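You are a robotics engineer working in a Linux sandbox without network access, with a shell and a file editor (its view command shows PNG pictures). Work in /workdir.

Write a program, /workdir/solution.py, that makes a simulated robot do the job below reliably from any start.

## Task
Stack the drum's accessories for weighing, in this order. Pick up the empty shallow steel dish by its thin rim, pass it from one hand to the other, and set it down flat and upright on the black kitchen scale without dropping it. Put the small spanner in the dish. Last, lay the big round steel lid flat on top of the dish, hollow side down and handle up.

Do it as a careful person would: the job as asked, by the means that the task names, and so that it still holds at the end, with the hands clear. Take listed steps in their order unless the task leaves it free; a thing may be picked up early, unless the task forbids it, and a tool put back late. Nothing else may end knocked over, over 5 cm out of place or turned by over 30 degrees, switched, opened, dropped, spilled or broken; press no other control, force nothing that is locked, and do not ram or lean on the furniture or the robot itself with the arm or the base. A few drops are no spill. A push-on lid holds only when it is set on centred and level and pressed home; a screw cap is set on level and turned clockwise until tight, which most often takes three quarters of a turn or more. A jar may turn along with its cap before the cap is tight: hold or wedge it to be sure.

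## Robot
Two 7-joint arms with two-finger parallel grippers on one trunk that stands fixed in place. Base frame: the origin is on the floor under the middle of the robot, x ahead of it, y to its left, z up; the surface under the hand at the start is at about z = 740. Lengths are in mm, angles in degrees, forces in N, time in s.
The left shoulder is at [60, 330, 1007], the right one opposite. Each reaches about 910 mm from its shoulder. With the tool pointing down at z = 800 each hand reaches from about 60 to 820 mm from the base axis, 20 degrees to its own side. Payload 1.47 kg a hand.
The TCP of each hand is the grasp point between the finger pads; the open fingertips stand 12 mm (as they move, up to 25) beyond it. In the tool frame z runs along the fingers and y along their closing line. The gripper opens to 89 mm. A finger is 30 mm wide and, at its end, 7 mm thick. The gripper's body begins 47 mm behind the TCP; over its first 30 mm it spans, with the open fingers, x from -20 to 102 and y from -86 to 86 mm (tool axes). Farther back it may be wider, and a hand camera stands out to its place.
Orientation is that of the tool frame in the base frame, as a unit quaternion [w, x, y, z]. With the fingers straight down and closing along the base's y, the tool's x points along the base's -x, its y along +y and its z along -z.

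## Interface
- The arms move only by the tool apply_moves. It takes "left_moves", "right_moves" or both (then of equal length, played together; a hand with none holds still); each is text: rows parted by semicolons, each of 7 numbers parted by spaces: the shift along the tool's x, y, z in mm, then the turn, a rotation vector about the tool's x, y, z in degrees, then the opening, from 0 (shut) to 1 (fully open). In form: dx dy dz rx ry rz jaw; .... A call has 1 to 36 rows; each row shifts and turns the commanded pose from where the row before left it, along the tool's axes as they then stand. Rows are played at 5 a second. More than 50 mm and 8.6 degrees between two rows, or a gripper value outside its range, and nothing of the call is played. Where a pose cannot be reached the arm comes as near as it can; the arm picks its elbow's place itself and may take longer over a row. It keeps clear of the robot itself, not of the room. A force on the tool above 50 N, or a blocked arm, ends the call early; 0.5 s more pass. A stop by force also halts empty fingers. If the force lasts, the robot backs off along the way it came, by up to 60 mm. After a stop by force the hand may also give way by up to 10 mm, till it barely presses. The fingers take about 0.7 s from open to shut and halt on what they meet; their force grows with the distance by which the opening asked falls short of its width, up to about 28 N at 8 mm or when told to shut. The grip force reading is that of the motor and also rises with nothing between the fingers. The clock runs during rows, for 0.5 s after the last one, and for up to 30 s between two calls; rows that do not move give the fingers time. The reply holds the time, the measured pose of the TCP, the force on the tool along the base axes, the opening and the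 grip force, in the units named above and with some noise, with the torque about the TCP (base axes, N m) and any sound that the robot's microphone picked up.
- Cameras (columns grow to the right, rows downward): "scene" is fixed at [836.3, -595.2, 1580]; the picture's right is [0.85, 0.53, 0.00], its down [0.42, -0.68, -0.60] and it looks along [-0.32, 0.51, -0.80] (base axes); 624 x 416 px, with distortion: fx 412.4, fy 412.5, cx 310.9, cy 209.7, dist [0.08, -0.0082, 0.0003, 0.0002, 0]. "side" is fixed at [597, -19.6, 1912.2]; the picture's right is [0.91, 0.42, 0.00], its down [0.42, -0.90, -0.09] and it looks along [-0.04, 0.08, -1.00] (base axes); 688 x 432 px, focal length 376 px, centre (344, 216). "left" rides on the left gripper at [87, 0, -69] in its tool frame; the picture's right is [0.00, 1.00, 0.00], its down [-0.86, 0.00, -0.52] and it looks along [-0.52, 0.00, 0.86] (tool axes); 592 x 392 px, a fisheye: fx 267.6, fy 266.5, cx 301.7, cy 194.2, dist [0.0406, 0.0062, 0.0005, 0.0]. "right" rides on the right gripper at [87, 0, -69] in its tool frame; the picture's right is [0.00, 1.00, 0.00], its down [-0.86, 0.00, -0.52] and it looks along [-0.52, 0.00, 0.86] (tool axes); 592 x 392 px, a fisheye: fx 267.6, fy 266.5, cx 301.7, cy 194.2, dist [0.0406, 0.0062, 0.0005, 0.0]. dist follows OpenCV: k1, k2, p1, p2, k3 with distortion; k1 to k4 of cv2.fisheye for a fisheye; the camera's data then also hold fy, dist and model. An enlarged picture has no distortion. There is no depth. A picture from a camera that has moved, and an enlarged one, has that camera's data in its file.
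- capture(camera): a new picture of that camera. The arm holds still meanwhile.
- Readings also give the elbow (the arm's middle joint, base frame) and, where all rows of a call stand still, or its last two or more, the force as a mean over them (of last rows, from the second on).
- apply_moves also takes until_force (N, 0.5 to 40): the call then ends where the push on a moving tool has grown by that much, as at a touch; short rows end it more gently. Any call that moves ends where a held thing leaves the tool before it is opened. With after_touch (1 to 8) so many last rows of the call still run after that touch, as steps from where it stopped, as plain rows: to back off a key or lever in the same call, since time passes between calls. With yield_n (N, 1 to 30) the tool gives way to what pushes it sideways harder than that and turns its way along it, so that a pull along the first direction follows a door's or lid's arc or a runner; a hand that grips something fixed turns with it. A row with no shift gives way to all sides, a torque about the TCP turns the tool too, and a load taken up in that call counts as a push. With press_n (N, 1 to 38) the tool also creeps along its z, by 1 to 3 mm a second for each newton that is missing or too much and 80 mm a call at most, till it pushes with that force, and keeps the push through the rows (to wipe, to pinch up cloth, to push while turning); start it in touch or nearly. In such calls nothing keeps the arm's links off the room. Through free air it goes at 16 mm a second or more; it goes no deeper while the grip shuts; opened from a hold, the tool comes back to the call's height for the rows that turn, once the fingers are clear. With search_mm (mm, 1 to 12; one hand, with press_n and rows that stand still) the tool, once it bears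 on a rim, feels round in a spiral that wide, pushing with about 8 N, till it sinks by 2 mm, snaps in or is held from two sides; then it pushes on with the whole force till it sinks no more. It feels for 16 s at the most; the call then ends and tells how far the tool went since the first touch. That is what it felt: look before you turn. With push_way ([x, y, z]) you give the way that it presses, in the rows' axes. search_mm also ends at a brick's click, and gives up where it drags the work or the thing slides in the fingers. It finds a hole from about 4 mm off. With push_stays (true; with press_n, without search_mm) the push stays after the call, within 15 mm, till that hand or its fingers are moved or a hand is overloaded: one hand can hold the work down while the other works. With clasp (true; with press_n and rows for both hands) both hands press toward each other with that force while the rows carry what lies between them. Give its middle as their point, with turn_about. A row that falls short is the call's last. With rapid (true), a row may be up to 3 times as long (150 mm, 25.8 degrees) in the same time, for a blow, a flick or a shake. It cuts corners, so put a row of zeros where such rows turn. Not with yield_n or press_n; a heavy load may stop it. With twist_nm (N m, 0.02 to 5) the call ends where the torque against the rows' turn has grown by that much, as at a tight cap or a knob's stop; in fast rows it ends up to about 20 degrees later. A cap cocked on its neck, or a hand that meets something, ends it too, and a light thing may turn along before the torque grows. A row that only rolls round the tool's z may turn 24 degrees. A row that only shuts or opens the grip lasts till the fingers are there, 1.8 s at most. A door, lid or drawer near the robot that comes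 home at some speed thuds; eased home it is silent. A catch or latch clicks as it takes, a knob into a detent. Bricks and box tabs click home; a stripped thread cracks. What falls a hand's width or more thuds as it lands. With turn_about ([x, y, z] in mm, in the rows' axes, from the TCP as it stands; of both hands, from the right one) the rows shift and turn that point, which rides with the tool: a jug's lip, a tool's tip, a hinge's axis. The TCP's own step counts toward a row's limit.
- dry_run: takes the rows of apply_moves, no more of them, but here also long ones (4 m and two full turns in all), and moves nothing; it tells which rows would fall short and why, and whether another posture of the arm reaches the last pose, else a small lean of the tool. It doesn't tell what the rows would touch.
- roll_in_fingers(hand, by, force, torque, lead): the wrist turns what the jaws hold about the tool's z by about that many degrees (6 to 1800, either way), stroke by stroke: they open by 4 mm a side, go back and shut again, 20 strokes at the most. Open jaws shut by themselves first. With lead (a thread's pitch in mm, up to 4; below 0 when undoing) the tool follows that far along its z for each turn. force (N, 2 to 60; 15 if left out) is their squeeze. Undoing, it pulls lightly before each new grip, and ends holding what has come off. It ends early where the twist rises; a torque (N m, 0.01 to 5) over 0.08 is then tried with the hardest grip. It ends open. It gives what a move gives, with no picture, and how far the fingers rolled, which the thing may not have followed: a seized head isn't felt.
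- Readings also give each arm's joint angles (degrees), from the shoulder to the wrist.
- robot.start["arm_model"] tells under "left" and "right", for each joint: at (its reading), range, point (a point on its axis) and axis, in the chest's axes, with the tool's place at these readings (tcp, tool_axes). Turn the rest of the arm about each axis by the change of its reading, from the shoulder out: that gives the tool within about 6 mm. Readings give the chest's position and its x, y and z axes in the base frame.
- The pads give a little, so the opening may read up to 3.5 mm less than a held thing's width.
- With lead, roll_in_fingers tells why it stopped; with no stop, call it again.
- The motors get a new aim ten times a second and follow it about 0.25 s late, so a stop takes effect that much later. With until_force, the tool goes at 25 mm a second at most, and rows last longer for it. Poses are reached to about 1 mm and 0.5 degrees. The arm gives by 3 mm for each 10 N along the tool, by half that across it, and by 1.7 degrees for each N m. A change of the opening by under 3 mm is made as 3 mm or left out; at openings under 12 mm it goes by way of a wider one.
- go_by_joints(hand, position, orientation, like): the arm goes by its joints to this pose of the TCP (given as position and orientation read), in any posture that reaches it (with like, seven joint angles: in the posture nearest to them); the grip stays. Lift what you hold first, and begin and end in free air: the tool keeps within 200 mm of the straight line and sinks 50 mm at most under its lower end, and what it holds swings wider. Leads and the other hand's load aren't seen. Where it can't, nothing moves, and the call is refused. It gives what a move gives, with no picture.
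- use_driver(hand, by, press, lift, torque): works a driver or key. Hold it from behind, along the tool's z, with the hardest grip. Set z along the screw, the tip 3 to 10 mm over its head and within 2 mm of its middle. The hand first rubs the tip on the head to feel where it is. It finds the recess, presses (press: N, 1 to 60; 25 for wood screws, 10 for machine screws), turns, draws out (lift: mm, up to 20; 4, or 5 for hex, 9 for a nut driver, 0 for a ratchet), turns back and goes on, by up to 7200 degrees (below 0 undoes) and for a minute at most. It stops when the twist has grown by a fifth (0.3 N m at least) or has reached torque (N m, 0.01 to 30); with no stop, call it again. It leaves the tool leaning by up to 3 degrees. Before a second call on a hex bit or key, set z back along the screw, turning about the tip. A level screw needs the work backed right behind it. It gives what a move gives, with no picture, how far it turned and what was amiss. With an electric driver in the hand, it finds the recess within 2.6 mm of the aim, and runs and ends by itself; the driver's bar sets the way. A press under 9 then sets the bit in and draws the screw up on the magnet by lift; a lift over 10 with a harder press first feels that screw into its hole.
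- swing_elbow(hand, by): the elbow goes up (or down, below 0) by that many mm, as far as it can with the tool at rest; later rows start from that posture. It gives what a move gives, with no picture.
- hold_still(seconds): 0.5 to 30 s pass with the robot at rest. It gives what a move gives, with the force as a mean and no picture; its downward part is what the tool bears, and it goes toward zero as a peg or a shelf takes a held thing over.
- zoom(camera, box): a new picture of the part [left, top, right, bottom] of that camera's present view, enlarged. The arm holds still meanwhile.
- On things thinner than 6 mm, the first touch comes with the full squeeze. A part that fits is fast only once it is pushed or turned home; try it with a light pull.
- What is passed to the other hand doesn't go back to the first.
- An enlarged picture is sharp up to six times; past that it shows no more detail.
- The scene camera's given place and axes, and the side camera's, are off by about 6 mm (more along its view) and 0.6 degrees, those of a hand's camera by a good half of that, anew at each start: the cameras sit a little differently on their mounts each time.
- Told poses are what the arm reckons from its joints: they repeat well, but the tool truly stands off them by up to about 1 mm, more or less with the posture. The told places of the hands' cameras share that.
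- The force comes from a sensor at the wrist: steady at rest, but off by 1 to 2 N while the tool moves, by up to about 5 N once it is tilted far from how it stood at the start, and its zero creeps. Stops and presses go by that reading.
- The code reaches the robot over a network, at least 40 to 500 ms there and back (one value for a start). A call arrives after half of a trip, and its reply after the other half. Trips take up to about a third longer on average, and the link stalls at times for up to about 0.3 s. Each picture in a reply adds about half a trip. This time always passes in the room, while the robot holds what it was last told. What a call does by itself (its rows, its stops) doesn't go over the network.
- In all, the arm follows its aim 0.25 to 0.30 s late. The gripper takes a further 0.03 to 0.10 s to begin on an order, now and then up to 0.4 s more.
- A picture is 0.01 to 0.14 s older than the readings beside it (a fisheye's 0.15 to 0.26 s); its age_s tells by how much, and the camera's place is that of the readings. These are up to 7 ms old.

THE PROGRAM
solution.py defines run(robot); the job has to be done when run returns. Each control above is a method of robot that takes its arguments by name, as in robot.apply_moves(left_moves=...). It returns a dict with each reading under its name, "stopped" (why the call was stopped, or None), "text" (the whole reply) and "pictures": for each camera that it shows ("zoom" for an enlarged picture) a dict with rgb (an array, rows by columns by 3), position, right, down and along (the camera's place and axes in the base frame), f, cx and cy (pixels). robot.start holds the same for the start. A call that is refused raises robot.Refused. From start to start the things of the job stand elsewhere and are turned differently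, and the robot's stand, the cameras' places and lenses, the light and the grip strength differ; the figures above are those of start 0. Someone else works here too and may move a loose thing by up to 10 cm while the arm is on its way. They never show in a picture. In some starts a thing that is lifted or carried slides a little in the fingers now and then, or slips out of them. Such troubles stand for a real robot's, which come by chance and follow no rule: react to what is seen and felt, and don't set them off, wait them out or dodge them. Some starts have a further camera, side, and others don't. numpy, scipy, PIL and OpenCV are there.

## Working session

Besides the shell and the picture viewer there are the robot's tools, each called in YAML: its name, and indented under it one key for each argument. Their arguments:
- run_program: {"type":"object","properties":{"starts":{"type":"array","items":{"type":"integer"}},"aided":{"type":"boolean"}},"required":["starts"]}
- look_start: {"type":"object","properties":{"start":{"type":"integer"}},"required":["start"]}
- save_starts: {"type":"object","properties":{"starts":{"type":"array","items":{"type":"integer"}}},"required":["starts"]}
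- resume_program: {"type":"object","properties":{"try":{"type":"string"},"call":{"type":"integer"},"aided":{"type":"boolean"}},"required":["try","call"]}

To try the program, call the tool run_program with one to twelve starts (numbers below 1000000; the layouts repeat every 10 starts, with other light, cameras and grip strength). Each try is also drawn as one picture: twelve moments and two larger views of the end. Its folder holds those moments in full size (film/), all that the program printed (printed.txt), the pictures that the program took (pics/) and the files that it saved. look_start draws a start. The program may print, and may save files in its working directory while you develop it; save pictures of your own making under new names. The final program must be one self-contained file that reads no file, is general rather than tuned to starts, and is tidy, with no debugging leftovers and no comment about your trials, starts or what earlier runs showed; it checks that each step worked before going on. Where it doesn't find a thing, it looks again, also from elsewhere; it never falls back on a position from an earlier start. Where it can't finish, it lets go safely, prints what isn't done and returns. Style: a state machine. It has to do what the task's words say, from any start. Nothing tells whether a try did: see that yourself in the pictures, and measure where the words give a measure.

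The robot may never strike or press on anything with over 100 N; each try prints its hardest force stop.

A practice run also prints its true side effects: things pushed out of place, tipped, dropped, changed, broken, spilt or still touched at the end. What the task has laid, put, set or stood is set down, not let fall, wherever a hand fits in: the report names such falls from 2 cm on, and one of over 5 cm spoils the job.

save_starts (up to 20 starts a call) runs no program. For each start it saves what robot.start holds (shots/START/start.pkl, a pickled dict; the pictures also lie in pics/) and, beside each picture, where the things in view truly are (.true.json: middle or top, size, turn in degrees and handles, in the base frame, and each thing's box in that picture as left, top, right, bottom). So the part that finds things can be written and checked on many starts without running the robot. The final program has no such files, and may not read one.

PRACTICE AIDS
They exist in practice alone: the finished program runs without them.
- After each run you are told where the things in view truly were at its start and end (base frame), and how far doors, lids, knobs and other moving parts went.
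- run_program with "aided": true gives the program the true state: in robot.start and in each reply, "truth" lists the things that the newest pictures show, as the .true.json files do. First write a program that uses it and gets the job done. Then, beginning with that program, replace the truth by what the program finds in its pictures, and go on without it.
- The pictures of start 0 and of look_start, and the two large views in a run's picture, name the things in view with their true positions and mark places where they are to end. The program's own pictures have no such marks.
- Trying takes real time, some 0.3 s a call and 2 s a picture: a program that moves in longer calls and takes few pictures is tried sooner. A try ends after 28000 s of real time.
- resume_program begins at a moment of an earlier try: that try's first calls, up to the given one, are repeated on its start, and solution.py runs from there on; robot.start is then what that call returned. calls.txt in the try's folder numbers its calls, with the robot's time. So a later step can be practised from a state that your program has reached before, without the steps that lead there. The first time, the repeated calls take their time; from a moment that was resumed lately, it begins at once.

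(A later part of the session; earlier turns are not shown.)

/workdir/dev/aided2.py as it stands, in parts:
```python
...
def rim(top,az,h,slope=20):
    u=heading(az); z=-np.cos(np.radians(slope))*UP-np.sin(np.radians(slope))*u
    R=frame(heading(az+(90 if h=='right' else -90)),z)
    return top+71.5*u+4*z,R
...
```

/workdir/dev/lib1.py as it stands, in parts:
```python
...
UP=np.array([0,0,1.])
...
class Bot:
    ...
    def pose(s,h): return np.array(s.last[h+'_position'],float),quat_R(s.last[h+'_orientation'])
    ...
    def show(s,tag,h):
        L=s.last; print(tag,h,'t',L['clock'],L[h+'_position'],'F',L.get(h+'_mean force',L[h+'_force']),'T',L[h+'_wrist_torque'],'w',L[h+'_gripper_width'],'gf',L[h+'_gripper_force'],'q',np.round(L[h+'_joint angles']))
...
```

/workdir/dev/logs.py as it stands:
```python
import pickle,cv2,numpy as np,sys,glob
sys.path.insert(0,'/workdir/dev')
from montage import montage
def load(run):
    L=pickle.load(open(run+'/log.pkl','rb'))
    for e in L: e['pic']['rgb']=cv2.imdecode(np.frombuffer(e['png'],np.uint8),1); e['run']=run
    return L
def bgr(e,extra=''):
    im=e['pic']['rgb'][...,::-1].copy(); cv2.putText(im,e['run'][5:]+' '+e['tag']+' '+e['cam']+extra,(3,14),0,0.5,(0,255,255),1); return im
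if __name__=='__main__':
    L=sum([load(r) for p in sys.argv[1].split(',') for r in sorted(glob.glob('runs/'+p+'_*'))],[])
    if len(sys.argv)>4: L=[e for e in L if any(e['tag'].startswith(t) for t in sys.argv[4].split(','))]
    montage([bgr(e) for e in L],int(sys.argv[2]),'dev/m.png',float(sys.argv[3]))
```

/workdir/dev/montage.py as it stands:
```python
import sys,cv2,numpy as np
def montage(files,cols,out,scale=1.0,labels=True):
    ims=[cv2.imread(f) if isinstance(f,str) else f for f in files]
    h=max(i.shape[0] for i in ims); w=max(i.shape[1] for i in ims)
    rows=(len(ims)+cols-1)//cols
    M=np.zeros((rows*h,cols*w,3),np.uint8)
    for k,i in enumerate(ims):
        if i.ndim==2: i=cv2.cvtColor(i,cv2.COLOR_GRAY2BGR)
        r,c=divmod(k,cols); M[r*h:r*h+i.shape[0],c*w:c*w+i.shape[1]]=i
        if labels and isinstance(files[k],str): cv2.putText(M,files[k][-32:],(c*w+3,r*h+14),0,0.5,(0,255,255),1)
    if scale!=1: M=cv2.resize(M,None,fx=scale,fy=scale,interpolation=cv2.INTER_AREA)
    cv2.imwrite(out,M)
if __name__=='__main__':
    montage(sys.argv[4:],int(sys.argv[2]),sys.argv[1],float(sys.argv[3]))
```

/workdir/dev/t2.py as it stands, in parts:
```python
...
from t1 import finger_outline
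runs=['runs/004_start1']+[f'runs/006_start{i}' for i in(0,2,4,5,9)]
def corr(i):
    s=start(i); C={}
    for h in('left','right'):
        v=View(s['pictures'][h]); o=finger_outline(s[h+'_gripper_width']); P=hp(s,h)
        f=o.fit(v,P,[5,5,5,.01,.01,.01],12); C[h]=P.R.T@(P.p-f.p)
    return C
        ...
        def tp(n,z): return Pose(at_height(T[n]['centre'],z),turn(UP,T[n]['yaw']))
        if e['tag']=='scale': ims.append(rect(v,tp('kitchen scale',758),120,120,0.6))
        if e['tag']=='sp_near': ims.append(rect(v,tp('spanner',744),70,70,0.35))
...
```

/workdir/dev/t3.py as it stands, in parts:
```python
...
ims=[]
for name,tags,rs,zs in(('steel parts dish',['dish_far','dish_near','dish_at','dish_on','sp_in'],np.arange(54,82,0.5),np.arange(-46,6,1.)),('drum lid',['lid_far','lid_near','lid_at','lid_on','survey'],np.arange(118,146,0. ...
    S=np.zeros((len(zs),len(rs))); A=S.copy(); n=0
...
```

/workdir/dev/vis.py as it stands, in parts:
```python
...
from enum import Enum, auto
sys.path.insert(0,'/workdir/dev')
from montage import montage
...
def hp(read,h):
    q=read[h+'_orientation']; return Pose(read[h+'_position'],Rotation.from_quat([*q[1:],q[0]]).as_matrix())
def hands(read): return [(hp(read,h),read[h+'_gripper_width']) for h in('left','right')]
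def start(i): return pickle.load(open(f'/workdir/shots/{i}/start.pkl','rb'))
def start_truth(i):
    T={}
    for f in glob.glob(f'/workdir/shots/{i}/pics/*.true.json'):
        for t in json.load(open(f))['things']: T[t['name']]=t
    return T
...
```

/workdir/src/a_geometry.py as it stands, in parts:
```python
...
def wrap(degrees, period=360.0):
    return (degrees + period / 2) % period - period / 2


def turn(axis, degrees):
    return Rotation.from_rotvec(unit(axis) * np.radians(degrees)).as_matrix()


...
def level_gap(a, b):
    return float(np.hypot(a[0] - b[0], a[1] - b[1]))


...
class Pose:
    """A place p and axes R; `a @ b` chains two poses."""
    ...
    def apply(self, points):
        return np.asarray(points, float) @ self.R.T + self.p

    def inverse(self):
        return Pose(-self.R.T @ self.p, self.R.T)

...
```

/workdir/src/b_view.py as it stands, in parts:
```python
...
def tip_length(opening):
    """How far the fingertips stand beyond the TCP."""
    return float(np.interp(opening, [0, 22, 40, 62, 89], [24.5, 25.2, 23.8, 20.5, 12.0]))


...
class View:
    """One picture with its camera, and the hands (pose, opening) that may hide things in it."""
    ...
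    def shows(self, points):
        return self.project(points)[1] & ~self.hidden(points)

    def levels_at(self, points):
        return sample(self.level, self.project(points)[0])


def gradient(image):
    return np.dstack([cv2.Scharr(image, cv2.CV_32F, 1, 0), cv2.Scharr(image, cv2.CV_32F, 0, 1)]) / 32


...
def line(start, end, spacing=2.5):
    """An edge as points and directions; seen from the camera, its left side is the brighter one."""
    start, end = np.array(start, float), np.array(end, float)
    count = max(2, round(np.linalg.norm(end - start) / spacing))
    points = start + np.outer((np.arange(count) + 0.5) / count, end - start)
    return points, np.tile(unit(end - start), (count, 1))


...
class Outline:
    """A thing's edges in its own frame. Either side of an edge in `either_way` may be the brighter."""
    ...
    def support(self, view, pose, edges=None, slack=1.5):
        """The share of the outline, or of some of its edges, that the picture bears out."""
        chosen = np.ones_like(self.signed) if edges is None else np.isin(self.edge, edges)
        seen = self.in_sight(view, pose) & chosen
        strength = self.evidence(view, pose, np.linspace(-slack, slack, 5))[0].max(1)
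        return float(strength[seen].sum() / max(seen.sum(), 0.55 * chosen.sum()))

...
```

```bash
cd /workdir; cat > src/c_things.py <<'E'
def finger_outline(opening):
    """The dark fingers' silhouette, as the hand's own camera sees it."""
    strokes = (((-14.5, 0, -35), (-14.5, 0, -4)), ((-11, 0, 0), (11, 0, 0)), ((14.5, 2, 0), (14.5, 6, 0)),
               ((14.5, 6.8, -2), (14.5, 6.8, -15)), ((14.5, 7.8, -19), (14.5, 7.8, -37)))
    edges = []
    for side in (-1, 1):
        for stroke in strokes:
            ends = [(x, side * (opening / 2 + y), tip_length(opening) + z) for x, y, z in stroke]
            edges.append(line(*ends[::side], spacing=1.0))
    return Outline(edges)


def mount_error(picture, tool, opening):
    """How far a hand's camera sits off its told place (tool axes), or None if the fingers don't show."""
    view, fingers = View(picture), finger_outline(opening)
    fits = [fingers.fit(view, tool, [5, 5, 5, 0.01, 0.01, 0.01], reach) for reach in (8, 14, 22)]
    best = max(fits, key=lambda pose: fingers.support(view, pose))
    return tool.R.T @ (tool.p - best.p) if fingers.support(view, best) > 0.7 else None


# ---------------------------------------------------------------- the things

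class Thing(Outline):
    """A thing that can be found by its outline. Its frame lies `height` above what it stands on."""

    name = ""
    height = 0.0
    radius = 0.0
    yaws = (0,)
    cell = 2.0
    candidates = 4
    least_score = 0.6

    def score(self, view, pose):
        raise NotImplementedError

    def variants(self, pose):
        return [pose]

    def guesses(self, view, z, middle, half_size):
        """Level poses at height z where the outline matches the picture's plan view best."""
        xs, ys = (m + np.arange(-h - self.radius, h + self.radius, self.cell) for m, h in zip(middle, half_size))
        grid = np.stack([*np.meshgrid(xs, ys), np.full((len(ys), len(xs)), z)], -1)
        shown = cv2.resize(view.shows(grid[::3, ::3]).astype(np.float32), (len(xs), len(ys)))
        slope = gradient(cv2.GaussianBlur(view.levels_at(grid), (0, 0), 0.8))
        slope *= (shown / np.sqrt(np.sum(slope ** 2, -1) + 0.04 ** 2))[..., None]
        reach = int(np.hypot(*self.points[self.signed, :2].T).max() / self.cell) + 2
        best, best_yaw = np.zeros(shown.shape, np.float32), np.zeros(shown.shape)
        for yaw in self.yaws:
            cells = np.round(self.points[self.signed] @ turn(UP, yaw).T / self.cell).astype(int) + reach
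            template = np.zeros((2 * reach + 1, 2 * reach + 1, 3), np.float32)
            np.add.at(template, (cells[:, 1], cells[:, 0]), self.directions[self.signed] @ turn(UP, yaw + 90).T)
            match = sum(cv2.filter2D(slope[..., k], -1, template[..., k], borderType=cv2.BORDER_CONSTANT)
                        for k in (0, 1)) / len(cells)
            best_yaw[match > best] = yaw
            best = np.maximum(best, match)
        rows, columns = np.nonzero((best == cv2.dilate(best, np.ones((15, 15)))) & (best > 0.12))
        ranked = np.argsort(-best[rows, columns])[:self.candidates]
        return [Pose(grid[r, c], turn(UP, best_yaw[r, c])) for r, c in zip(rows[ranked], columns[ranked])]

    def best_fit(self, view, guesses, spread, reach=6.0):
        """The best scoring fit from any of the guesses, or None if none is convincing."""
        fits = [self.fit(view, guess, spread, reach) for guess in guesses]
        scores = [self.score(view, pose) for pose in fits]
        return fits[int(np.argmax(scores))] if fits and max(scores) >= self.least_score else None

    def contrast(self, view, pose, inner, outer):
        """How much brighter the picture is at the inner points than at the outer ones."""
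        levels = []
        for points in (pose.apply(inner), pose.apply(outer)):
            shown = view.shows(points)
            if not shown.any():
                return 0.0
            levels.append(np.median(view.levels_at(points)[shown]))
        return float(levels[0] - levels[1])


def ramp(value, low, high):
    return float(np.clip((value - low) / (high - low), 0, 1))


class Dish(Thing):
    """The frame lies in the middle of the rim."""

    name = "dish"
    height = 42.0
    radius = 74.5
    depth = 29.0
    floor_radius = 62.5
    wall_slope = 20.0

    def __init__(self):
        super().__init__([arc((0, 0, 0), self.radius)], [arc((0, 0, -self.depth), self.floor_radius, spacing=4)])

    def in_sight(self, view, pose):
        eye = pose.inverse().apply(view.place)
        at_rim = self.points + (eye - self.points) * (-self.points[:, 2:] / (eye[2] - self.points[:, 2:]))
        return super().in_sight(view, pose) & (self.signed | (np.hypot(*at_rim[:, :2].T) < self.radius - 4))

    def score(self, view, pose):
        floor = np.vstack([arc((0, 0, -self.depth), r, spacing=10)[0] for r in (20, 45)])
        shine = self.contrast(view, pose, floor, arc((0, 0, 0), self.radius + 12, spacing=10)[0])
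        edges = 0.65 * self.support(view, pose, [0]) + 0.35 * self.support(view, pose, [1], slack=2.0)
        return edges * ramp(shine, 0.0, 0.3)


class Lid(Thing):
    """The frame lies in the middle of the dome's bright edge, with x along the handle."""

    name = "lid"
    height = 23.0
    radius = 137.0
    cell = 2.5
    dome_radius = 131.0
    handle_height = 36.5

    def __init__(self):
        super().__init__([arc((0, 0, 0), self.dome_radius, spacing=4)])

    def score(self, view, pose):
        dome = np.vstack([arc((0, 0, 5), r, spacing=15)[0] for r in (70, 115)])
        shine = self.contrast(view, pose, dome, arc((0, 0, 0), self.radius + 12, spacing=15)[0])
        return self.support(view, pose, slack=2.0) * ramp(shine, 0.1, 0.45)


class Spanner(Thing):
    """The frame lies in the middle of the shank, with x toward the open end."""

    name = "spanner"
    height = 4.0
    radius = 59.0
    yaws = range(0, 180, 4)
    cell = 1.5
    candidates = 10

    def __init__(self):
        super().__init__([line((-44, -3.7, 0), (40, -5.2, 0)), line((40, 5.2, 0), (-44, 3.7, 0)),
                          arc((50, 0, 0), 9.0, -130, 130, 2), arc((-52.5, 0, 1.5), 6.6, 50, 310, 2)])

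    def variants(self, pose):
        return [pose @ Pose((slide, 0, 0), turn(UP, yaw)) for yaw in (0, 180) for slide in (-7, 7)]

    def score(self, view, pose):
        around = np.vstack([line((-60, y, 0), (60, y, 0), 6)[0] for y in (-14, 14)])
        shine = self.contrast(view, pose, line((-40, 0, 0), (55, 0, 0))[0], around)
        parts = [self.support(view, pose, [edge]) for edge in range(4)]
        return float(np.mean(parts)) * ramp(shine, 0.0, 0.2)


class Scale(Thing):
    """The frame lies in the middle of the pan, with y pointing away from the display."""

    name = "scale"
    height = 18.0
    radius = 125.0
    yaws = range(0, 180, 6)
    cell = 2.0
    candidates = 6
    button = (55.0, 0.0, 3.0)

    def __init__(self):
        corners = [(-30.3, -12.3, 0), (30.3, -12.3, 0), (30.3, 12.3, 0), (-30.3, 12.3, 0)]
        display = [line(corners[i - 1], corners[i], 2) for i in range(4)]
        super().__init__(display)

    def variants(self, pose):
        return [pose, pose @ Pose((0, 0, 0), turn(UP, 180))]

    def score(self, view, pose):
        sides = [self.support(view, pose, [edge]) for edge in range(4)]
        mark = self.contrast(view, pose, arc(self.button, 2.0)[0], arc(self.button, 13.0)[0])
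        return (np.mean(sides) + min(sides)) / 2 * ramp(mark, 0.0, 0.3)


DISH, LID, SPANNER, SCALE = Dish(), Lid(), Spanner(), Scale()


E
cat > dev/data.py <<'E'
from vis import *
os.chdir('/workdir')
def corr(s):
    C={h:mount_error(s['pictures'][h],hp(s,h),s[h+'_gripper_width']) for h in('left','right')}
    for h in C:
        if C[h] is None: print('no calibration',h); C[h]=np.zeros(3)
    return C
GOOD=['runs/004_start1']+[f'runs/006_start{i}' for i in(0,2,4,5,9)]
BAD=[f'runs/006_start{i}' for i in(3,6,7,8,11)]
def views(runs,tags):
    for r in runs:
        C=corr(start(int(r.split('start')[1])))
        for e in logs.load(r):
            if not any(e['tag'].startswith(t) for t in tags): continue
            c=hp(e['read'],e['cam']).R@C[e['cam']] if e['cam'] in C else np.zeros(3)
            v=View(e['pic'],hands(e['read']),c); v.T=e['truth']; v.name=r[5:].replace('_start','/')+' '+e['tag']; v.cam=e['cam']; v.tag=e['tag']; yield v
def start_views(ids,cams=('left','right','scene','side')):
    for i in ids:
        s=start(i); C=corr(s); T=start_truth(i)
        for cam in cams:
            if cam not in s['pictures']: continue
            v=View(s['pictures'][cam],hands(s),hp(s,cam).R@C[cam] if cam in C else np.zeros(3)); v.T=T; v.name=f'{i} {cam}'; v.cam=cam; v.tag='start'; yield v
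def true_pose(T,th):
    if th is DISH: t=T['steel parts dish']; return Pose(np.array(t['centre'])+21*UP)
    if th is LID: t=T['drum lid']; return Pose(np.array(t['centre'])-9.3*UP,turn(UP,t['yaw']))
    if th is SPANNER: t=T['spanner']; return Pose(np.array(t['centre'])+UP,turn(UP,t['yaw']))
    t=T['kitchen scale']; return Pose(np.array(t['centre'])+9*UP,turn(UP,t['yaw']))@Pose((0,-86,0))
E
cat > dev/t4.py <<'E'
from data import *
import collections
R=collections.defaultdict(list); t0=time.time()
for v in start_views(range(int(sys.argv[1]),int(sys.argv[2]))):
    for th in [eval(n) for n in sys.argv[3].split(',')]:
        P=true_pose(v.T,th)
        fits=[th.fit(v,g,[15,15,2 if v.cam in('left','right') else 10,.3,.3,8],4) for G in th.guesses(v,740+th.height,(580,20),(280,620)) for g in th.variants(G)]
        sc=[th.score(v,f) for f in fits]
        ok=[level_gap(f.p,P.p)<45 and (th is not SCALE or abs(wrap(f.yaw-P.yaw))<20) for f in fits]
        tp=max([(s,level_gap(f.p,P.p)) for s,f,k in zip(sc,fits,ok) if k],default=(0,0)); fp=max([(s,tuple(f.p.round())) for s,f,k in zip(sc,fits,ok) if not k],default=(0,0))
        R[th.name,v.cam].append((tp,fp,v.name))
print(time.time()-t0)
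for k,L in sorted(R.items()):
    print(k,'TP',' '.join('%d'%(100*a[0][0]) for a in L),'| err',np.percentile([a[0][1] for a in L if a[0][0]>.6] or [0],[50,100]),'| FP',[(round(a[1][0],2),np.array(a[1][1])[:2].tolist(),a[2].split()[0]) for a in sorted(L,key=lambda a:-a[1][0])[:3] if a[1][0]>0])
E
python3 dev/t4.py 0 20 DISH,LID,SCALE & python3 dev/t4.py 0 20 SPANNER > dev/o2.txt; wait; cat dev/o2.txt
```

```text
139.7176206111908
('dish', 'left') TP 80 86 86 92 86 86 89 90 84 93 84 90 89 64 90 87 87 88 87 89 | err [ 8.  11.2] | FP [(0.54, [694.0, -474.0], '4'), (0.52, [696.0, -553.0], '18'), (0.52, [699.0, -550.0], '6')]
('dish', 'right') TP 91 88 89 86 88 90 89 89 87 85 90 86 90 89 88 88 88 91 90 87 | err [2.2 5.3] | FP [(0.53, [541.0, 294.0], '15'), (0.49, [618.0, 243.0], '11'), (0.49, [514.0, 353.0], '9')]
('dish', 'scene') TP 88 92 90 84 84 87 85 72 86 89 85 96 95 70 82 86 86 88 89 94 | err [18.3 34.7] | FP [(0.52, [656.0, 344.0], '0'), (0.52, [674.0, -25.0], '2'), (0.52, [531.0, 382.0], '19')]
('dish', 'side') TP 86 87 87 85 89 87 88 87 90 73 89 89 86 73 85 90 89 86 86 88 | err [ 9.4 15.9] | FP [(0.61, [464.0, -45.0], '15'), (0.58, [459.0, 235.0], '4'), (0.57, [903.0, -308.0], '16')]
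('lid', 'left') TP 96 98 94 96 98 97 95 97 97 96 97 96 89 89 97 97 94 95 97 94 | err [4.4 6.8] | FP [(0.53, [638.0, 667.0], '15'), (0.44, [632.0, 678.0], '5'), (0.38, [466.0, 346.0], '8')]
('lid', 'right') TP 92 94 79 0 96 95 70 0 67 88 75 93 80 40 96 95 0 84 87 53 | err [ 8.3 16. ] | FP [(0.65, [716.0, 627.0], '2'), (0.64, [687.0, 619.0], '17'), (0.57, [726.0, 659.0], '0')]
('lid', 'scene') TP 86 97 92 60 97 97 97 89 88 91 97 98 88 92 98 98 96 84 72 88 | err [16.2 36. ] | FP [(0.48, [941.0, -350.0], '16'), (0.4, [344.0, 17.0], '9'), (0.35, [381.0, -38.0], '0')]
('lid', 'side') TP 96 98 97 90 77 98 98 83 81 64 97 98 97 61 98 97 97 93 94 94 | err [10.7 22.5] | FP [(0.62, [495.0, -2.0], '15'), (0.55, [497.0, -53.0], '16'), (0.51, [414.0, 97.0], '1')]
('scale', 'left') TP 92 81 88 95 65 93 95 94 93 94 93 94 93 95 0 95 93 94 94 92 | err [1.7 3.6] | FP [(np.float64(0.35), [408.0, -381.0], '12'), (np.float64(0.32), [770.0, 526.0], '2'), (np.float64(0.3), [426.0, -288.0], '11')]
('scale', 'right') TP 90 92 96 86 95 92 95 93 92 93 94 92 93 92 94 94 92 94 93 95 | err [2.5 5.6] | FP [(np.float64(0.61), [555.0, -66.0], '6'), (np.float64(0.58), [551.0, -68.0], '7'), (np.float64(0.56), [604.0, -18.0], '10')]
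('scale', 'scene') TP 94 90 0 93 96 92 93 93 92 92 94 0 93 92 94 87 93 0 90 89 | err [11.9 26.9] | FP [(np.float64(0.57), [891.0, -306.0], '6'), (np.float64(0.53), [504.0, -5.0], '9'), (np.float64(0.47), [895.0, -318.0], '18')]
('scale', 'side') TP 92 0 95 94 94 96 94 94 96 96 92 95 91 94 96 0 0 96 92 97 | err [ 7.5 13.7] | FP [(np.float64(0.63), [911.0, -277.0], '6'), (np.float64(0.62), [948.0, -295.0], '4'), (np.float64(0.6), [911.0, -271.0], '17')]
280.0776479244232
('spanner', 'left') TP 92 91 90 90 91 80 92 94 95 95 93 89 89 70 91 83 92 93 94 95 | err [2.7 6.7] | FP [(0.79, [650.0, 406.0], '15'), (0.78, [655.0, 593.0], '4'), (0.78, [697.0, 539.0], '3')]
('spanner', 'right') TP 90 93 95 82 93 93 92 94 92 94 90 95 95 92 93 94 93 89 93 96 | err [2.5 6.4] | FP [(0.79, [889.0, -261.0], '3'), (0.78, [367.0, -472.0], '5'), (0.74, [436.0, -63.0], '11')]
('spanner', 'scene') TP 90 78 94 87 93 0 90 79 89 89 95 94 70 80 79 0 91 94 88 96 | err [12.7 27.7] | FP [(0.8, [755.0, -316.0], '13'), (0.78, [405.0, -9.0], '17'), (0.78, [863.0, -301.0], '8')]
('spanner', 'side') TP 94 91 88 85 90 94 88 93 94 94 93 94 90 90 90 87 0 94 93 95 | err [ 7.6 15.1] | FP [(0.82, [391.0, 39.0], '4'), (0.81, [390.0, -66.0], '18'), (0.79, [876.0, -500.0], '16')]
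```

```bash
cd /workdir && ls . dev src runs && cat src/a_geometry.py src/b_view.py
```

```text
.:
dev
pics
runs
shots
solution.py
src
start0

dev:
aided1.py
aided2.py
data.py
f.py
geo.py
lib0.py
lib1.py
logs.py
m.png
m2.png
m_right.png
m_scene.png
m_side.png
montage.py
o2.txt
t1.py
t2.py
t3.py
t4.py
vis.py

runs:
002_start0
003_start4
004_start1
005_start1
006_start0
006_start11
006_start2
006_start3
006_start4
006_start5
006_start6
006_start7
006_start8
006_start9

src:
a_geometry.py
b_view.py
c_things.py
# ---------------------------------------------------------------- geometry

UP = np.array([0.0, 0.0, 1.0])


def unit(vector):
    vector = np.asarray(vector, float)
    return vector / (np.linalg.norm(vector, axis=-1, keepdims=True) + 1e-12)


def heading(degrees):
    """The level unit vector that points this many degrees left of straight ahead."""
    angle = np.radians(degrees)
    return np.stack([np.cos(angle), np.sin(angle), np.zeros_like(angle)], -1)


def bearing(vector):
    return float(np.degrees(np.arctan2(vector[1], vector[0])))


def wrap(degrees, period=360.0):
    return (degrees + period / 2) % period - period / 2


def turn(axis, degrees):
    return Rotation.from_rotvec(unit(axis) * np.radians(degrees)).as_matrix()


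def angle_between(a, b):
    return float(np.degrees(np.arccos(np.clip(unit(a) @ unit(b), -1, 1))))


def level_gap(a, b):
    return float(np.hypot(a[0] - b[0], a[1] - b[1]))


def at_height(point, z):
    return np.array([point[0], point[1], z], float)


def frame(x, z):
    """The axes with this z, and with x as near to the given one as can be."""
    z = unit(z)
    y = unit(np.cross(z, x))
    return np.stack([np.cross(y, z), y, z], 1)


class Pose:
    """A place p and axes R; `a @ b` chains two poses."""

    def __init__(self, p, R=np.eye(3)):
        self.p = np.array(p, float)
        self.R = np.array(R, float)

    def __matmul__(self, other):
        return Pose(self.apply(other.p), self.R @ other.R)

    def apply(self, points):
        return np.asarray(points, float) @ self.R.T + self.p

    def inverse(self):
        return Pose(-self.R.T @ self.p, self.R.T)

    def shifted(self, shift):
        return Pose(self.p + shift, self.R)

    def backed(self, distance):
        return self.shifted(-distance * self.R[:, 2])

    def nudged(self, step):
        """Shifted (mm) and turned about its own place (degrees), along the base axes."""
        return Pose(self.p + step[:3], Rotation.from_rotvec(step[3:], degrees=True).as_matrix() @ self.R)

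    def step_to(self, other):
        rotation = Rotation.from_matrix(other.R @ self.R.T)
        return np.r_[other.p - self.p, rotation.as_rotvec(degrees=True)]

    def is_near(self, other, mm, degrees):
        step = self.step_to(other)
        return np.linalg.norm(step[:3]) <= mm and np.linalg.norm(step[3:]) <= degrees

    @property
    def yaw(self):
        return bearing(self.R[:, 0])

    @property
    def tilt(self):
        return angle_between(self.R[:, 2], UP)


# ---------------------------------------------------------------- pictures

def tip_length(opening):
    """How far the fingertips stand beyond the TCP."""
    return float(np.interp(opening, [0, 22, 40, 62, 89], [24.5, 25.2, 23.8, 20.5, 12.0]))


def hand_boxes(opening):
    """Boxes in the tool frame, as pairs of corners, that cover fingers, links and body."""
    half, tip = opening / 2, tip_length(opening)
    boxes = [((-22, -60, -250), (24, 60, -45))]
    for side in (-1, 1):
        boxes.append(((-16, side * (half - 1), tip - 45), (16, side * (half + 9), tip + 1)))
        boxes.append(((-18, side * (half - 3), tip - 70), (18, side * (half + 22), tip - 38)))
    return boxes


class View:
    """One picture with its camera, and the hands (pose, opening) that may hide things in it."""

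    def __init__(self, picture, hands=(), correction=np.zeros(3)):
        self.picture = picture
        self.hands = hands
        self.place = np.asarray(picture["position"], float) + correction
        self.axes = np.stack([picture["right"], picture["down"], picture["along"]], 1).astype(float)
        self.rgb = cv2.GaussianBlur(np.asarray(picture["rgb"], np.float32), (0, 0), 0.8)
        self.level = np.log((self.rgb.mean(2) + self.rgb.min(2)) / 2 + 12)
        self.slope = gradient(self.level)

    def project(self, points):
        """Pixels of the points, and whether they lie in the picture."""
        picture = self.picture
        x, y, z = np.moveaxis((np.asarray(points, float) - self.place) @ self.axes, -1, 0)
        k = picture.get("dist")
        off_axis = np.arctan2(np.hypot(x, y), z)
        if picture.get("model") == "fisheye":
            gain = off_axis * np.polyval([*k[3::-1], 1], off_axis ** 2) / (np.hypot(x, y) + 1e-9)
            u, v = x * gain, y * gain
        else:
            u, v = x / np.maximum(z, 1), y / np.maximum(z, 1)
            if k is not None:
                r2 = np.minimum(u * u + v * v, 2)
                gain = np.polyval([k[4], k[1], k[0], 1], r2)
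                u, v = (u * gain + 2 * k[2] * u * v + k[3] * (r2 + 2 * u * u),
                        v * gain + 2 * k[3] * u * v + k[2] * (r2 + 2 * v * v))
        column = picture["f"] * u + picture["cx"] - 0.5
        row = picture.get("fy", picture["f"]) * v + picture["cy"] - 0.5
        rows, columns = self.level.shape
        inside = (off_axis < 1.06) & (column > 2) & (column < columns - 3) & (row > 2) & (row < rows - 3)
        return np.stack([column, row], -1), inside

    def hidden(self, points):
        """Whether a hand stands between the camera and each point."""
        covered = np.zeros(np.shape(points)[:-1], bool)
        for pose, opening in self.hands:
            eye = pose.inverse().apply(self.place)
            rays = pose.inverse().apply(points) - eye + 1e-9
            for corner, opposite in hand_boxes(opening):
                a, b = (corner - eye) / rays, (opposite - eye) / rays
                enters, leaves = np.minimum(a, b).max(-1), np.maximum(a, b).min(-1)
                covered |= (enters < leaves) & (enters < 1) & (leaves > 0)
        return covered

    def shows(self, points):
        return self.project(points)[1] & ~self.hidden(points)

    def levels_at(self, points):
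        return sample(self.level, self.project(points)[0])


def gradient(image):
    return np.dstack([cv2.Scharr(image, cv2.CV_32F, 1, 0), cv2.Scharr(image, cv2.CV_32F, 0, 1)]) / 32


def sample(image, pixels):
    """The image's values at a list or a grid of pixels."""
    grid = np.clip(pixels, -1e4, 1e4).astype(np.float32).reshape(-1, pixels.shape[-2], 2)
    values = cv2.remap(image, grid, None, cv2.INTER_LINEAR, borderMode=cv2.BORDER_REPLICATE)
    return values.reshape(pixels.shape[:-1] + image.shape[2:])


# ---------------------------------------------------------------- outlines

def line(start, end, spacing=2.5):
    """An edge as points and directions; seen from the camera, its left side is the brighter one."""
    start, end = np.array(start, float), np.array(end, float)
    count = max(2, round(np.linalg.norm(end - start) / spacing))
    points = start + np.outer((np.arange(count) + 0.5) / count, end - start)
    return points, np.tile(unit(end - start), (count, 1))


def arc(centre, radius, start=0, end=360, spacing=3.0):
    count = max(3, round(np.radians(end - start) * radius / spacing))
    angles = start + (end - start) * (np.arange(count) + 0.5) / count
    return np.array(centre, float) + radius * heading(angles), heading(angles + 90)


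class Outline:
    """A thing's edges in its own frame. Either side of an edge in `either_way` may be the brighter."""

    def __init__(self, edges, either_way=()):
        every = [*edges, *either_way]
        self.points = np.vstack([points for points, _ in every])
        self.directions = np.vstack([directions for _, directions in every])
        self.edge = np.concatenate([np.full(len(points), i) for i, (points, _) in enumerate(every)])
        self.signed = self.edge < len(edges)

    def in_sight(self, view, pose):
        return view.shows(pose.apply(self.points))

    def evidence(self, view, pose, offsets):
        """Edge strength (0 to 1) at these pixel offsets across the outline, and the way across."""
        pixels = view.project(pose.apply(self.points))[0]
        along = unit(view.project(pose.apply(self.points + self.directions))[0] - pixels)
        across = along[:, ::-1] * (1, -1)
        slope = sample(view.slope, pixels[:, None] + offsets[:, None] * across[:, None])
        rise = np.einsum("ijk,ik->ij", slope, across)
        rise = np.where(self.signed[:, None], np.maximum(rise, 0), np.abs(rise))
        aligned = (rise ** 2 / (np.sum(slope ** 2, -1) + 1e-9)) ** 3
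        return aligned * rise ** 2 / (rise ** 2 + 0.03 ** 2), rise, across

    def support(self, view, pose, edges=None, slack=1.5):
        """The share of the outline, or of some of its edges, that the picture bears out."""
        chosen = np.ones_like(self.signed) if edges is None else np.isin(self.edge, edges)
        seen = self.in_sight(view, pose) & chosen
        strength = self.evidence(view, pose, np.linspace(-slack, slack, 5))[0].max(1)
        return float(strength[seen].sum() / max(seen.sum(), 0.55 * chosen.sum()))

    def fit(self, view, guess, spread, reach=8.0):
        """The pose near the guess whose outline lies best on the picture's edges.

        spread says how sure the guess is (mm and degrees, base axes); edges are first sought
        about `reach` pixels around, then ever more closely.
        """
        pose = guess
        prior = 1 / np.asarray(spread, float) ** 2
        for width in np.r_[np.geomspace(reach, 1.2, 14), [1.2] * 4]:
            offsets = np.arange(-round(5 * width), round(5 * width) + 1) / 2
            strength, rise, across = self.evidence(view, pose, offsets)
            pull = strength * rise * np.exp(-0.5 * (offsets / width) ** 2)
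            total = pull.sum(1)
            miss = pull @ offsets / (total + 1e-9)
            weight = self.in_sight(view, pose) * total / (total + 0.15) / (width ** 2 + miss ** 2)
            pixels = view.project(pose.apply(self.points))[0]
            moved = view.project([pose.nudged(0.2 * step).apply(self.points) for step in np.eye(6)])[0]
            rates = np.sum((moved - pixels) * across, -1) / 0.2
            pose = pose.nudged(np.linalg.solve((rates * weight) @ rates.T + np.diag(prior),
                                               rates @ (weight * miss) + prior * pose.step_to(guess)))
        return pose
```

```bash
cd /workdir && cat src/c_things.py
```

```text
def finger_outline(opening):
    """The dark fingers' silhouette, as the hand's own camera sees it."""
    strokes = (((-14.5, 0, -35), (-14.5, 0, -4)), ((-11, 0, 0), (11, 0, 0)), ((14.5, 2, 0), (14.5, 6, 0)),
               ((14.5, 6.8, -2), (14.5, 6.8, -15)), ((14.5, 7.8, -19), (14.5, 7.8, -37)))
    edges = []
    for side in (-1, 1):
        for stroke in strokes:
            ends = [(x, side * (opening / 2 + y), tip_length(opening) + z) for x, y, z in stroke]
            edges.append(line(*ends[::side], spacing=1.0))
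    return Outline(edges)


def mount_error(picture, tool, opening):
    """How far a hand's camera sits off its told place (tool axes), or None if the fingers don't show."""
    view, fingers = View(picture), finger_outline(opening)
    fits = [fingers.fit(view, tool, [5, 5, 5, 0.01, 0.01, 0.01], reach) for reach in (8, 14, 22)]
    best = max(fits, key=lambda pose: fingers.support(view, pose))
    return tool.R.T @ (tool.p - best.p) if fingers.support(view, best) > 0.7 else None


# ---------------------------------------------------------------- the things

class Thing(Outline):
    """A thing that can be found by its outline. Its frame lies `height` above what it stands on."""

    name = ""
    height = 0.0
    radius = 0.0
    yaws = (0,)
    cell = 2.0
    candidates = 4
    least_score = 0.6

    def score(self, view, pose):
        raise NotImplementedError

    def variants(self, pose):
        return [pose]

    def guesses(self, view, z, middle, half_size):
        """Level poses at height z where the outline matches the picture's plan view best."""
        xs, ys = (m + np.arange(-h - self.radius, h + self.radius, self.cell) for m, h in zip(middle, half_size))
        grid = np.stack([*np.meshgrid(xs, ys), np.full((len(ys), len(xs)), z)], -1)
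        shown = cv2.resize(view.shows(grid[::3, ::3]).astype(np.float32), (len(xs), len(ys)))
        slope = gradient(cv2.GaussianBlur(view.levels_at(grid), (0, 0), 0.8))
        slope *= (shown / np.sqrt(np.sum(slope ** 2, -1) + 0.04 ** 2))[..., None]
        reach = int(np.hypot(*self.points[self.signed, :2].T).max() / self.cell) + 2
        best, best_yaw = np.zeros(shown.shape, np.float32), np.zeros(shown.shape)
        for yaw in self.yaws:
            cells = np.round(self.points[self.signed] @ turn(UP, yaw).T / self.cell).astype(int) + reach
            template = np.zeros((2 * reach + 1, 2 * reach + 1, 3), np.float32)
            np.add.at(template, (cells[:, 1], cells[:, 0]), self.directions[self.signed] @ turn(UP, yaw + 90).T)
            match = sum(cv2.filter2D(slope[..., k], -1, template[..., k], borderType=cv2.BORDER_CONSTANT)
                        for k in (0, 1)) / len(cells)
            best_yaw[match > best] = yaw
            best = np.maximum(best, match)
        rows, columns = np.nonzero((best == cv2.dilate(best, np.ones((15, 15)))) & (best > 0.12))
        ranked = np.argsort(-best[rows, columns])[:self.candidates]
        return [Pose(grid[r, c], turn(UP, best_yaw[r, c])) for r, c in zip(rows[ranked], columns[ranked])]

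    def best_fit(self, view, guesses, spread, reach=6.0):
        """The best scoring fit from any of the guesses, or None if none is convincing."""
        fits = [self.fit(view, guess, spread, reach) for guess in guesses]
        scores = [self.score(view, pose) for pose in fits]
        return fits[int(np.argmax(scores))] if fits and max(scores) >= self.least_score else None

    def contrast(self, view, pose, inner, outer):
        """How much brighter the picture is at the inner points than at the outer ones."""
        levels = []
        for points in (pose.apply(inner), pose.apply(outer)):
            shown = view.shows(points)
            if not shown.any():
                return 0.0
            levels.append(np.median(view.levels_at(points)[shown]))
        return float(levels[0] - levels[1])


def ramp(value, low, high):
    return float(np.clip((value - low) / (high - low), 0, 1))


class Dish(Thing):
    """The frame lies in the middle of the rim."""

    name = "dish"
    height = 42.0
    radius = 74.5
    depth = 29.0
    floor_radius = 62.5
    wall_slope = 20.0

    def __init__(self):
        super().__init__([arc((0, 0, 0), self.radius)], [arc((0, 0, -self.depth), self.floor_radius, spacing=4)])

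    def in_sight(self, view, pose):
        eye = pose.inverse().apply(view.place)
        at_rim = self.points + (eye - self.points) * (-self.points[:, 2:] / (eye[2] - self.points[:, 2:]))
        return super().in_sight(view, pose) & (self.signed | (np.hypot(*at_rim[:, :2].T) < self.radius - 4))

    def score(self, view, pose):
        floor = np.vstack([arc((0, 0, -self.depth), r, spacing=10)[0] for r in (20, 45)])
        shine = self.contrast(view, pose, floor, arc((0, 0, 0), self.radius + 12, spacing=10)[0])
        edges = 0.65 * self.support(view, pose, [0]) + 0.35 * self.support(view, pose, [1], slack=2.0)
        return edges * ramp(shine, 0.0, 0.3)


class Lid(Thing):
    """The frame lies in the middle of the dome's bright edge, with x along the handle."""

    name = "lid"
    height = 23.0
    radius = 137.0
    cell = 2.5
    dome_radius = 131.0
    handle_height = 36.5

    def __init__(self):
        super().__init__([arc((0, 0, 0), self.dome_radius, spacing=4)])

    def score(self, view, pose):
        dome = np.vstack([arc((0, 0, 5), r, spacing=15)[0] for r in (70, 115)])
        shine = self.contrast(view, pose, dome, arc((0, 0, 0), self.radius + 12, spacing=15)[0])
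        return self.support(view, pose, slack=2.0) * ramp(shine, 0.1, 0.45)


class Spanner(Thing):
    """The frame lies in the middle of the shank, with x toward the open end."""

    name = "spanner"
    height = 4.0
    radius = 59.0
    yaws = range(0, 180, 4)
    cell = 1.5
    candidates = 10

    def __init__(self):
        super().__init__([line((-44, -3.7, 0), (40, -5.2, 0)), line((40, 5.2, 0), (-44, 3.7, 0)),
                          arc((50, 0, 0), 9.0, -130, 130, 2), arc((-52.5, 0, 1.5), 6.6, 50, 310, 2)])

    def variants(self, pose):
        return [pose @ Pose((slide, 0, 0), turn(UP, yaw)) for yaw in (0, 180) for slide in (-7, 7)]

    def score(self, view, pose):
        around = np.vstack([line((-60, y, 0), (60, y, 0), 6)[0] for y in (-14, 14)])
        shine = self.contrast(view, pose, line((-40, 0, 0), (55, 0, 0))[0], around)
        parts = [self.support(view, pose, [edge]) for edge in range(4)]
        return float(np.mean(parts)) * ramp(shine, 0.0, 0.2)


class Scale(Thing):
    """The frame lies in the middle of the pan, with y pointing away from the display."""

    name = "scale"
    height = 18.0
    radius = 125.0
    yaws = range(0, 180, 6)
    cell = 2.0
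    candidates = 6
    button = (55.0, 0.0, 3.0)

    def __init__(self):
        corners = [(-30.3, -12.3, 0), (30.3, -12.3, 0), (30.3, 12.3, 0), (-30.3, 12.3, 0)]
        display = [line(corners[i - 1], corners[i], 2) for i in range(4)]
        super().__init__(display)

    def variants(self, pose):
        return [pose, pose @ Pose((0, 0, 0), turn(UP, 180))]

    def score(self, view, pose):
        sides = [self.support(view, pose, [edge]) for edge in range(4)]
        mark = self.contrast(view, pose, arc(self.button, 2.0)[0], arc(self.button, 13.0)[0])
        return (np.mean(sides) + min(sides)) / 2 * ramp(mark, 0.0, 0.3)


DISH, LID, SPANNER, SCALE = Dish(), Lid(), Spanner(), Scale()
```

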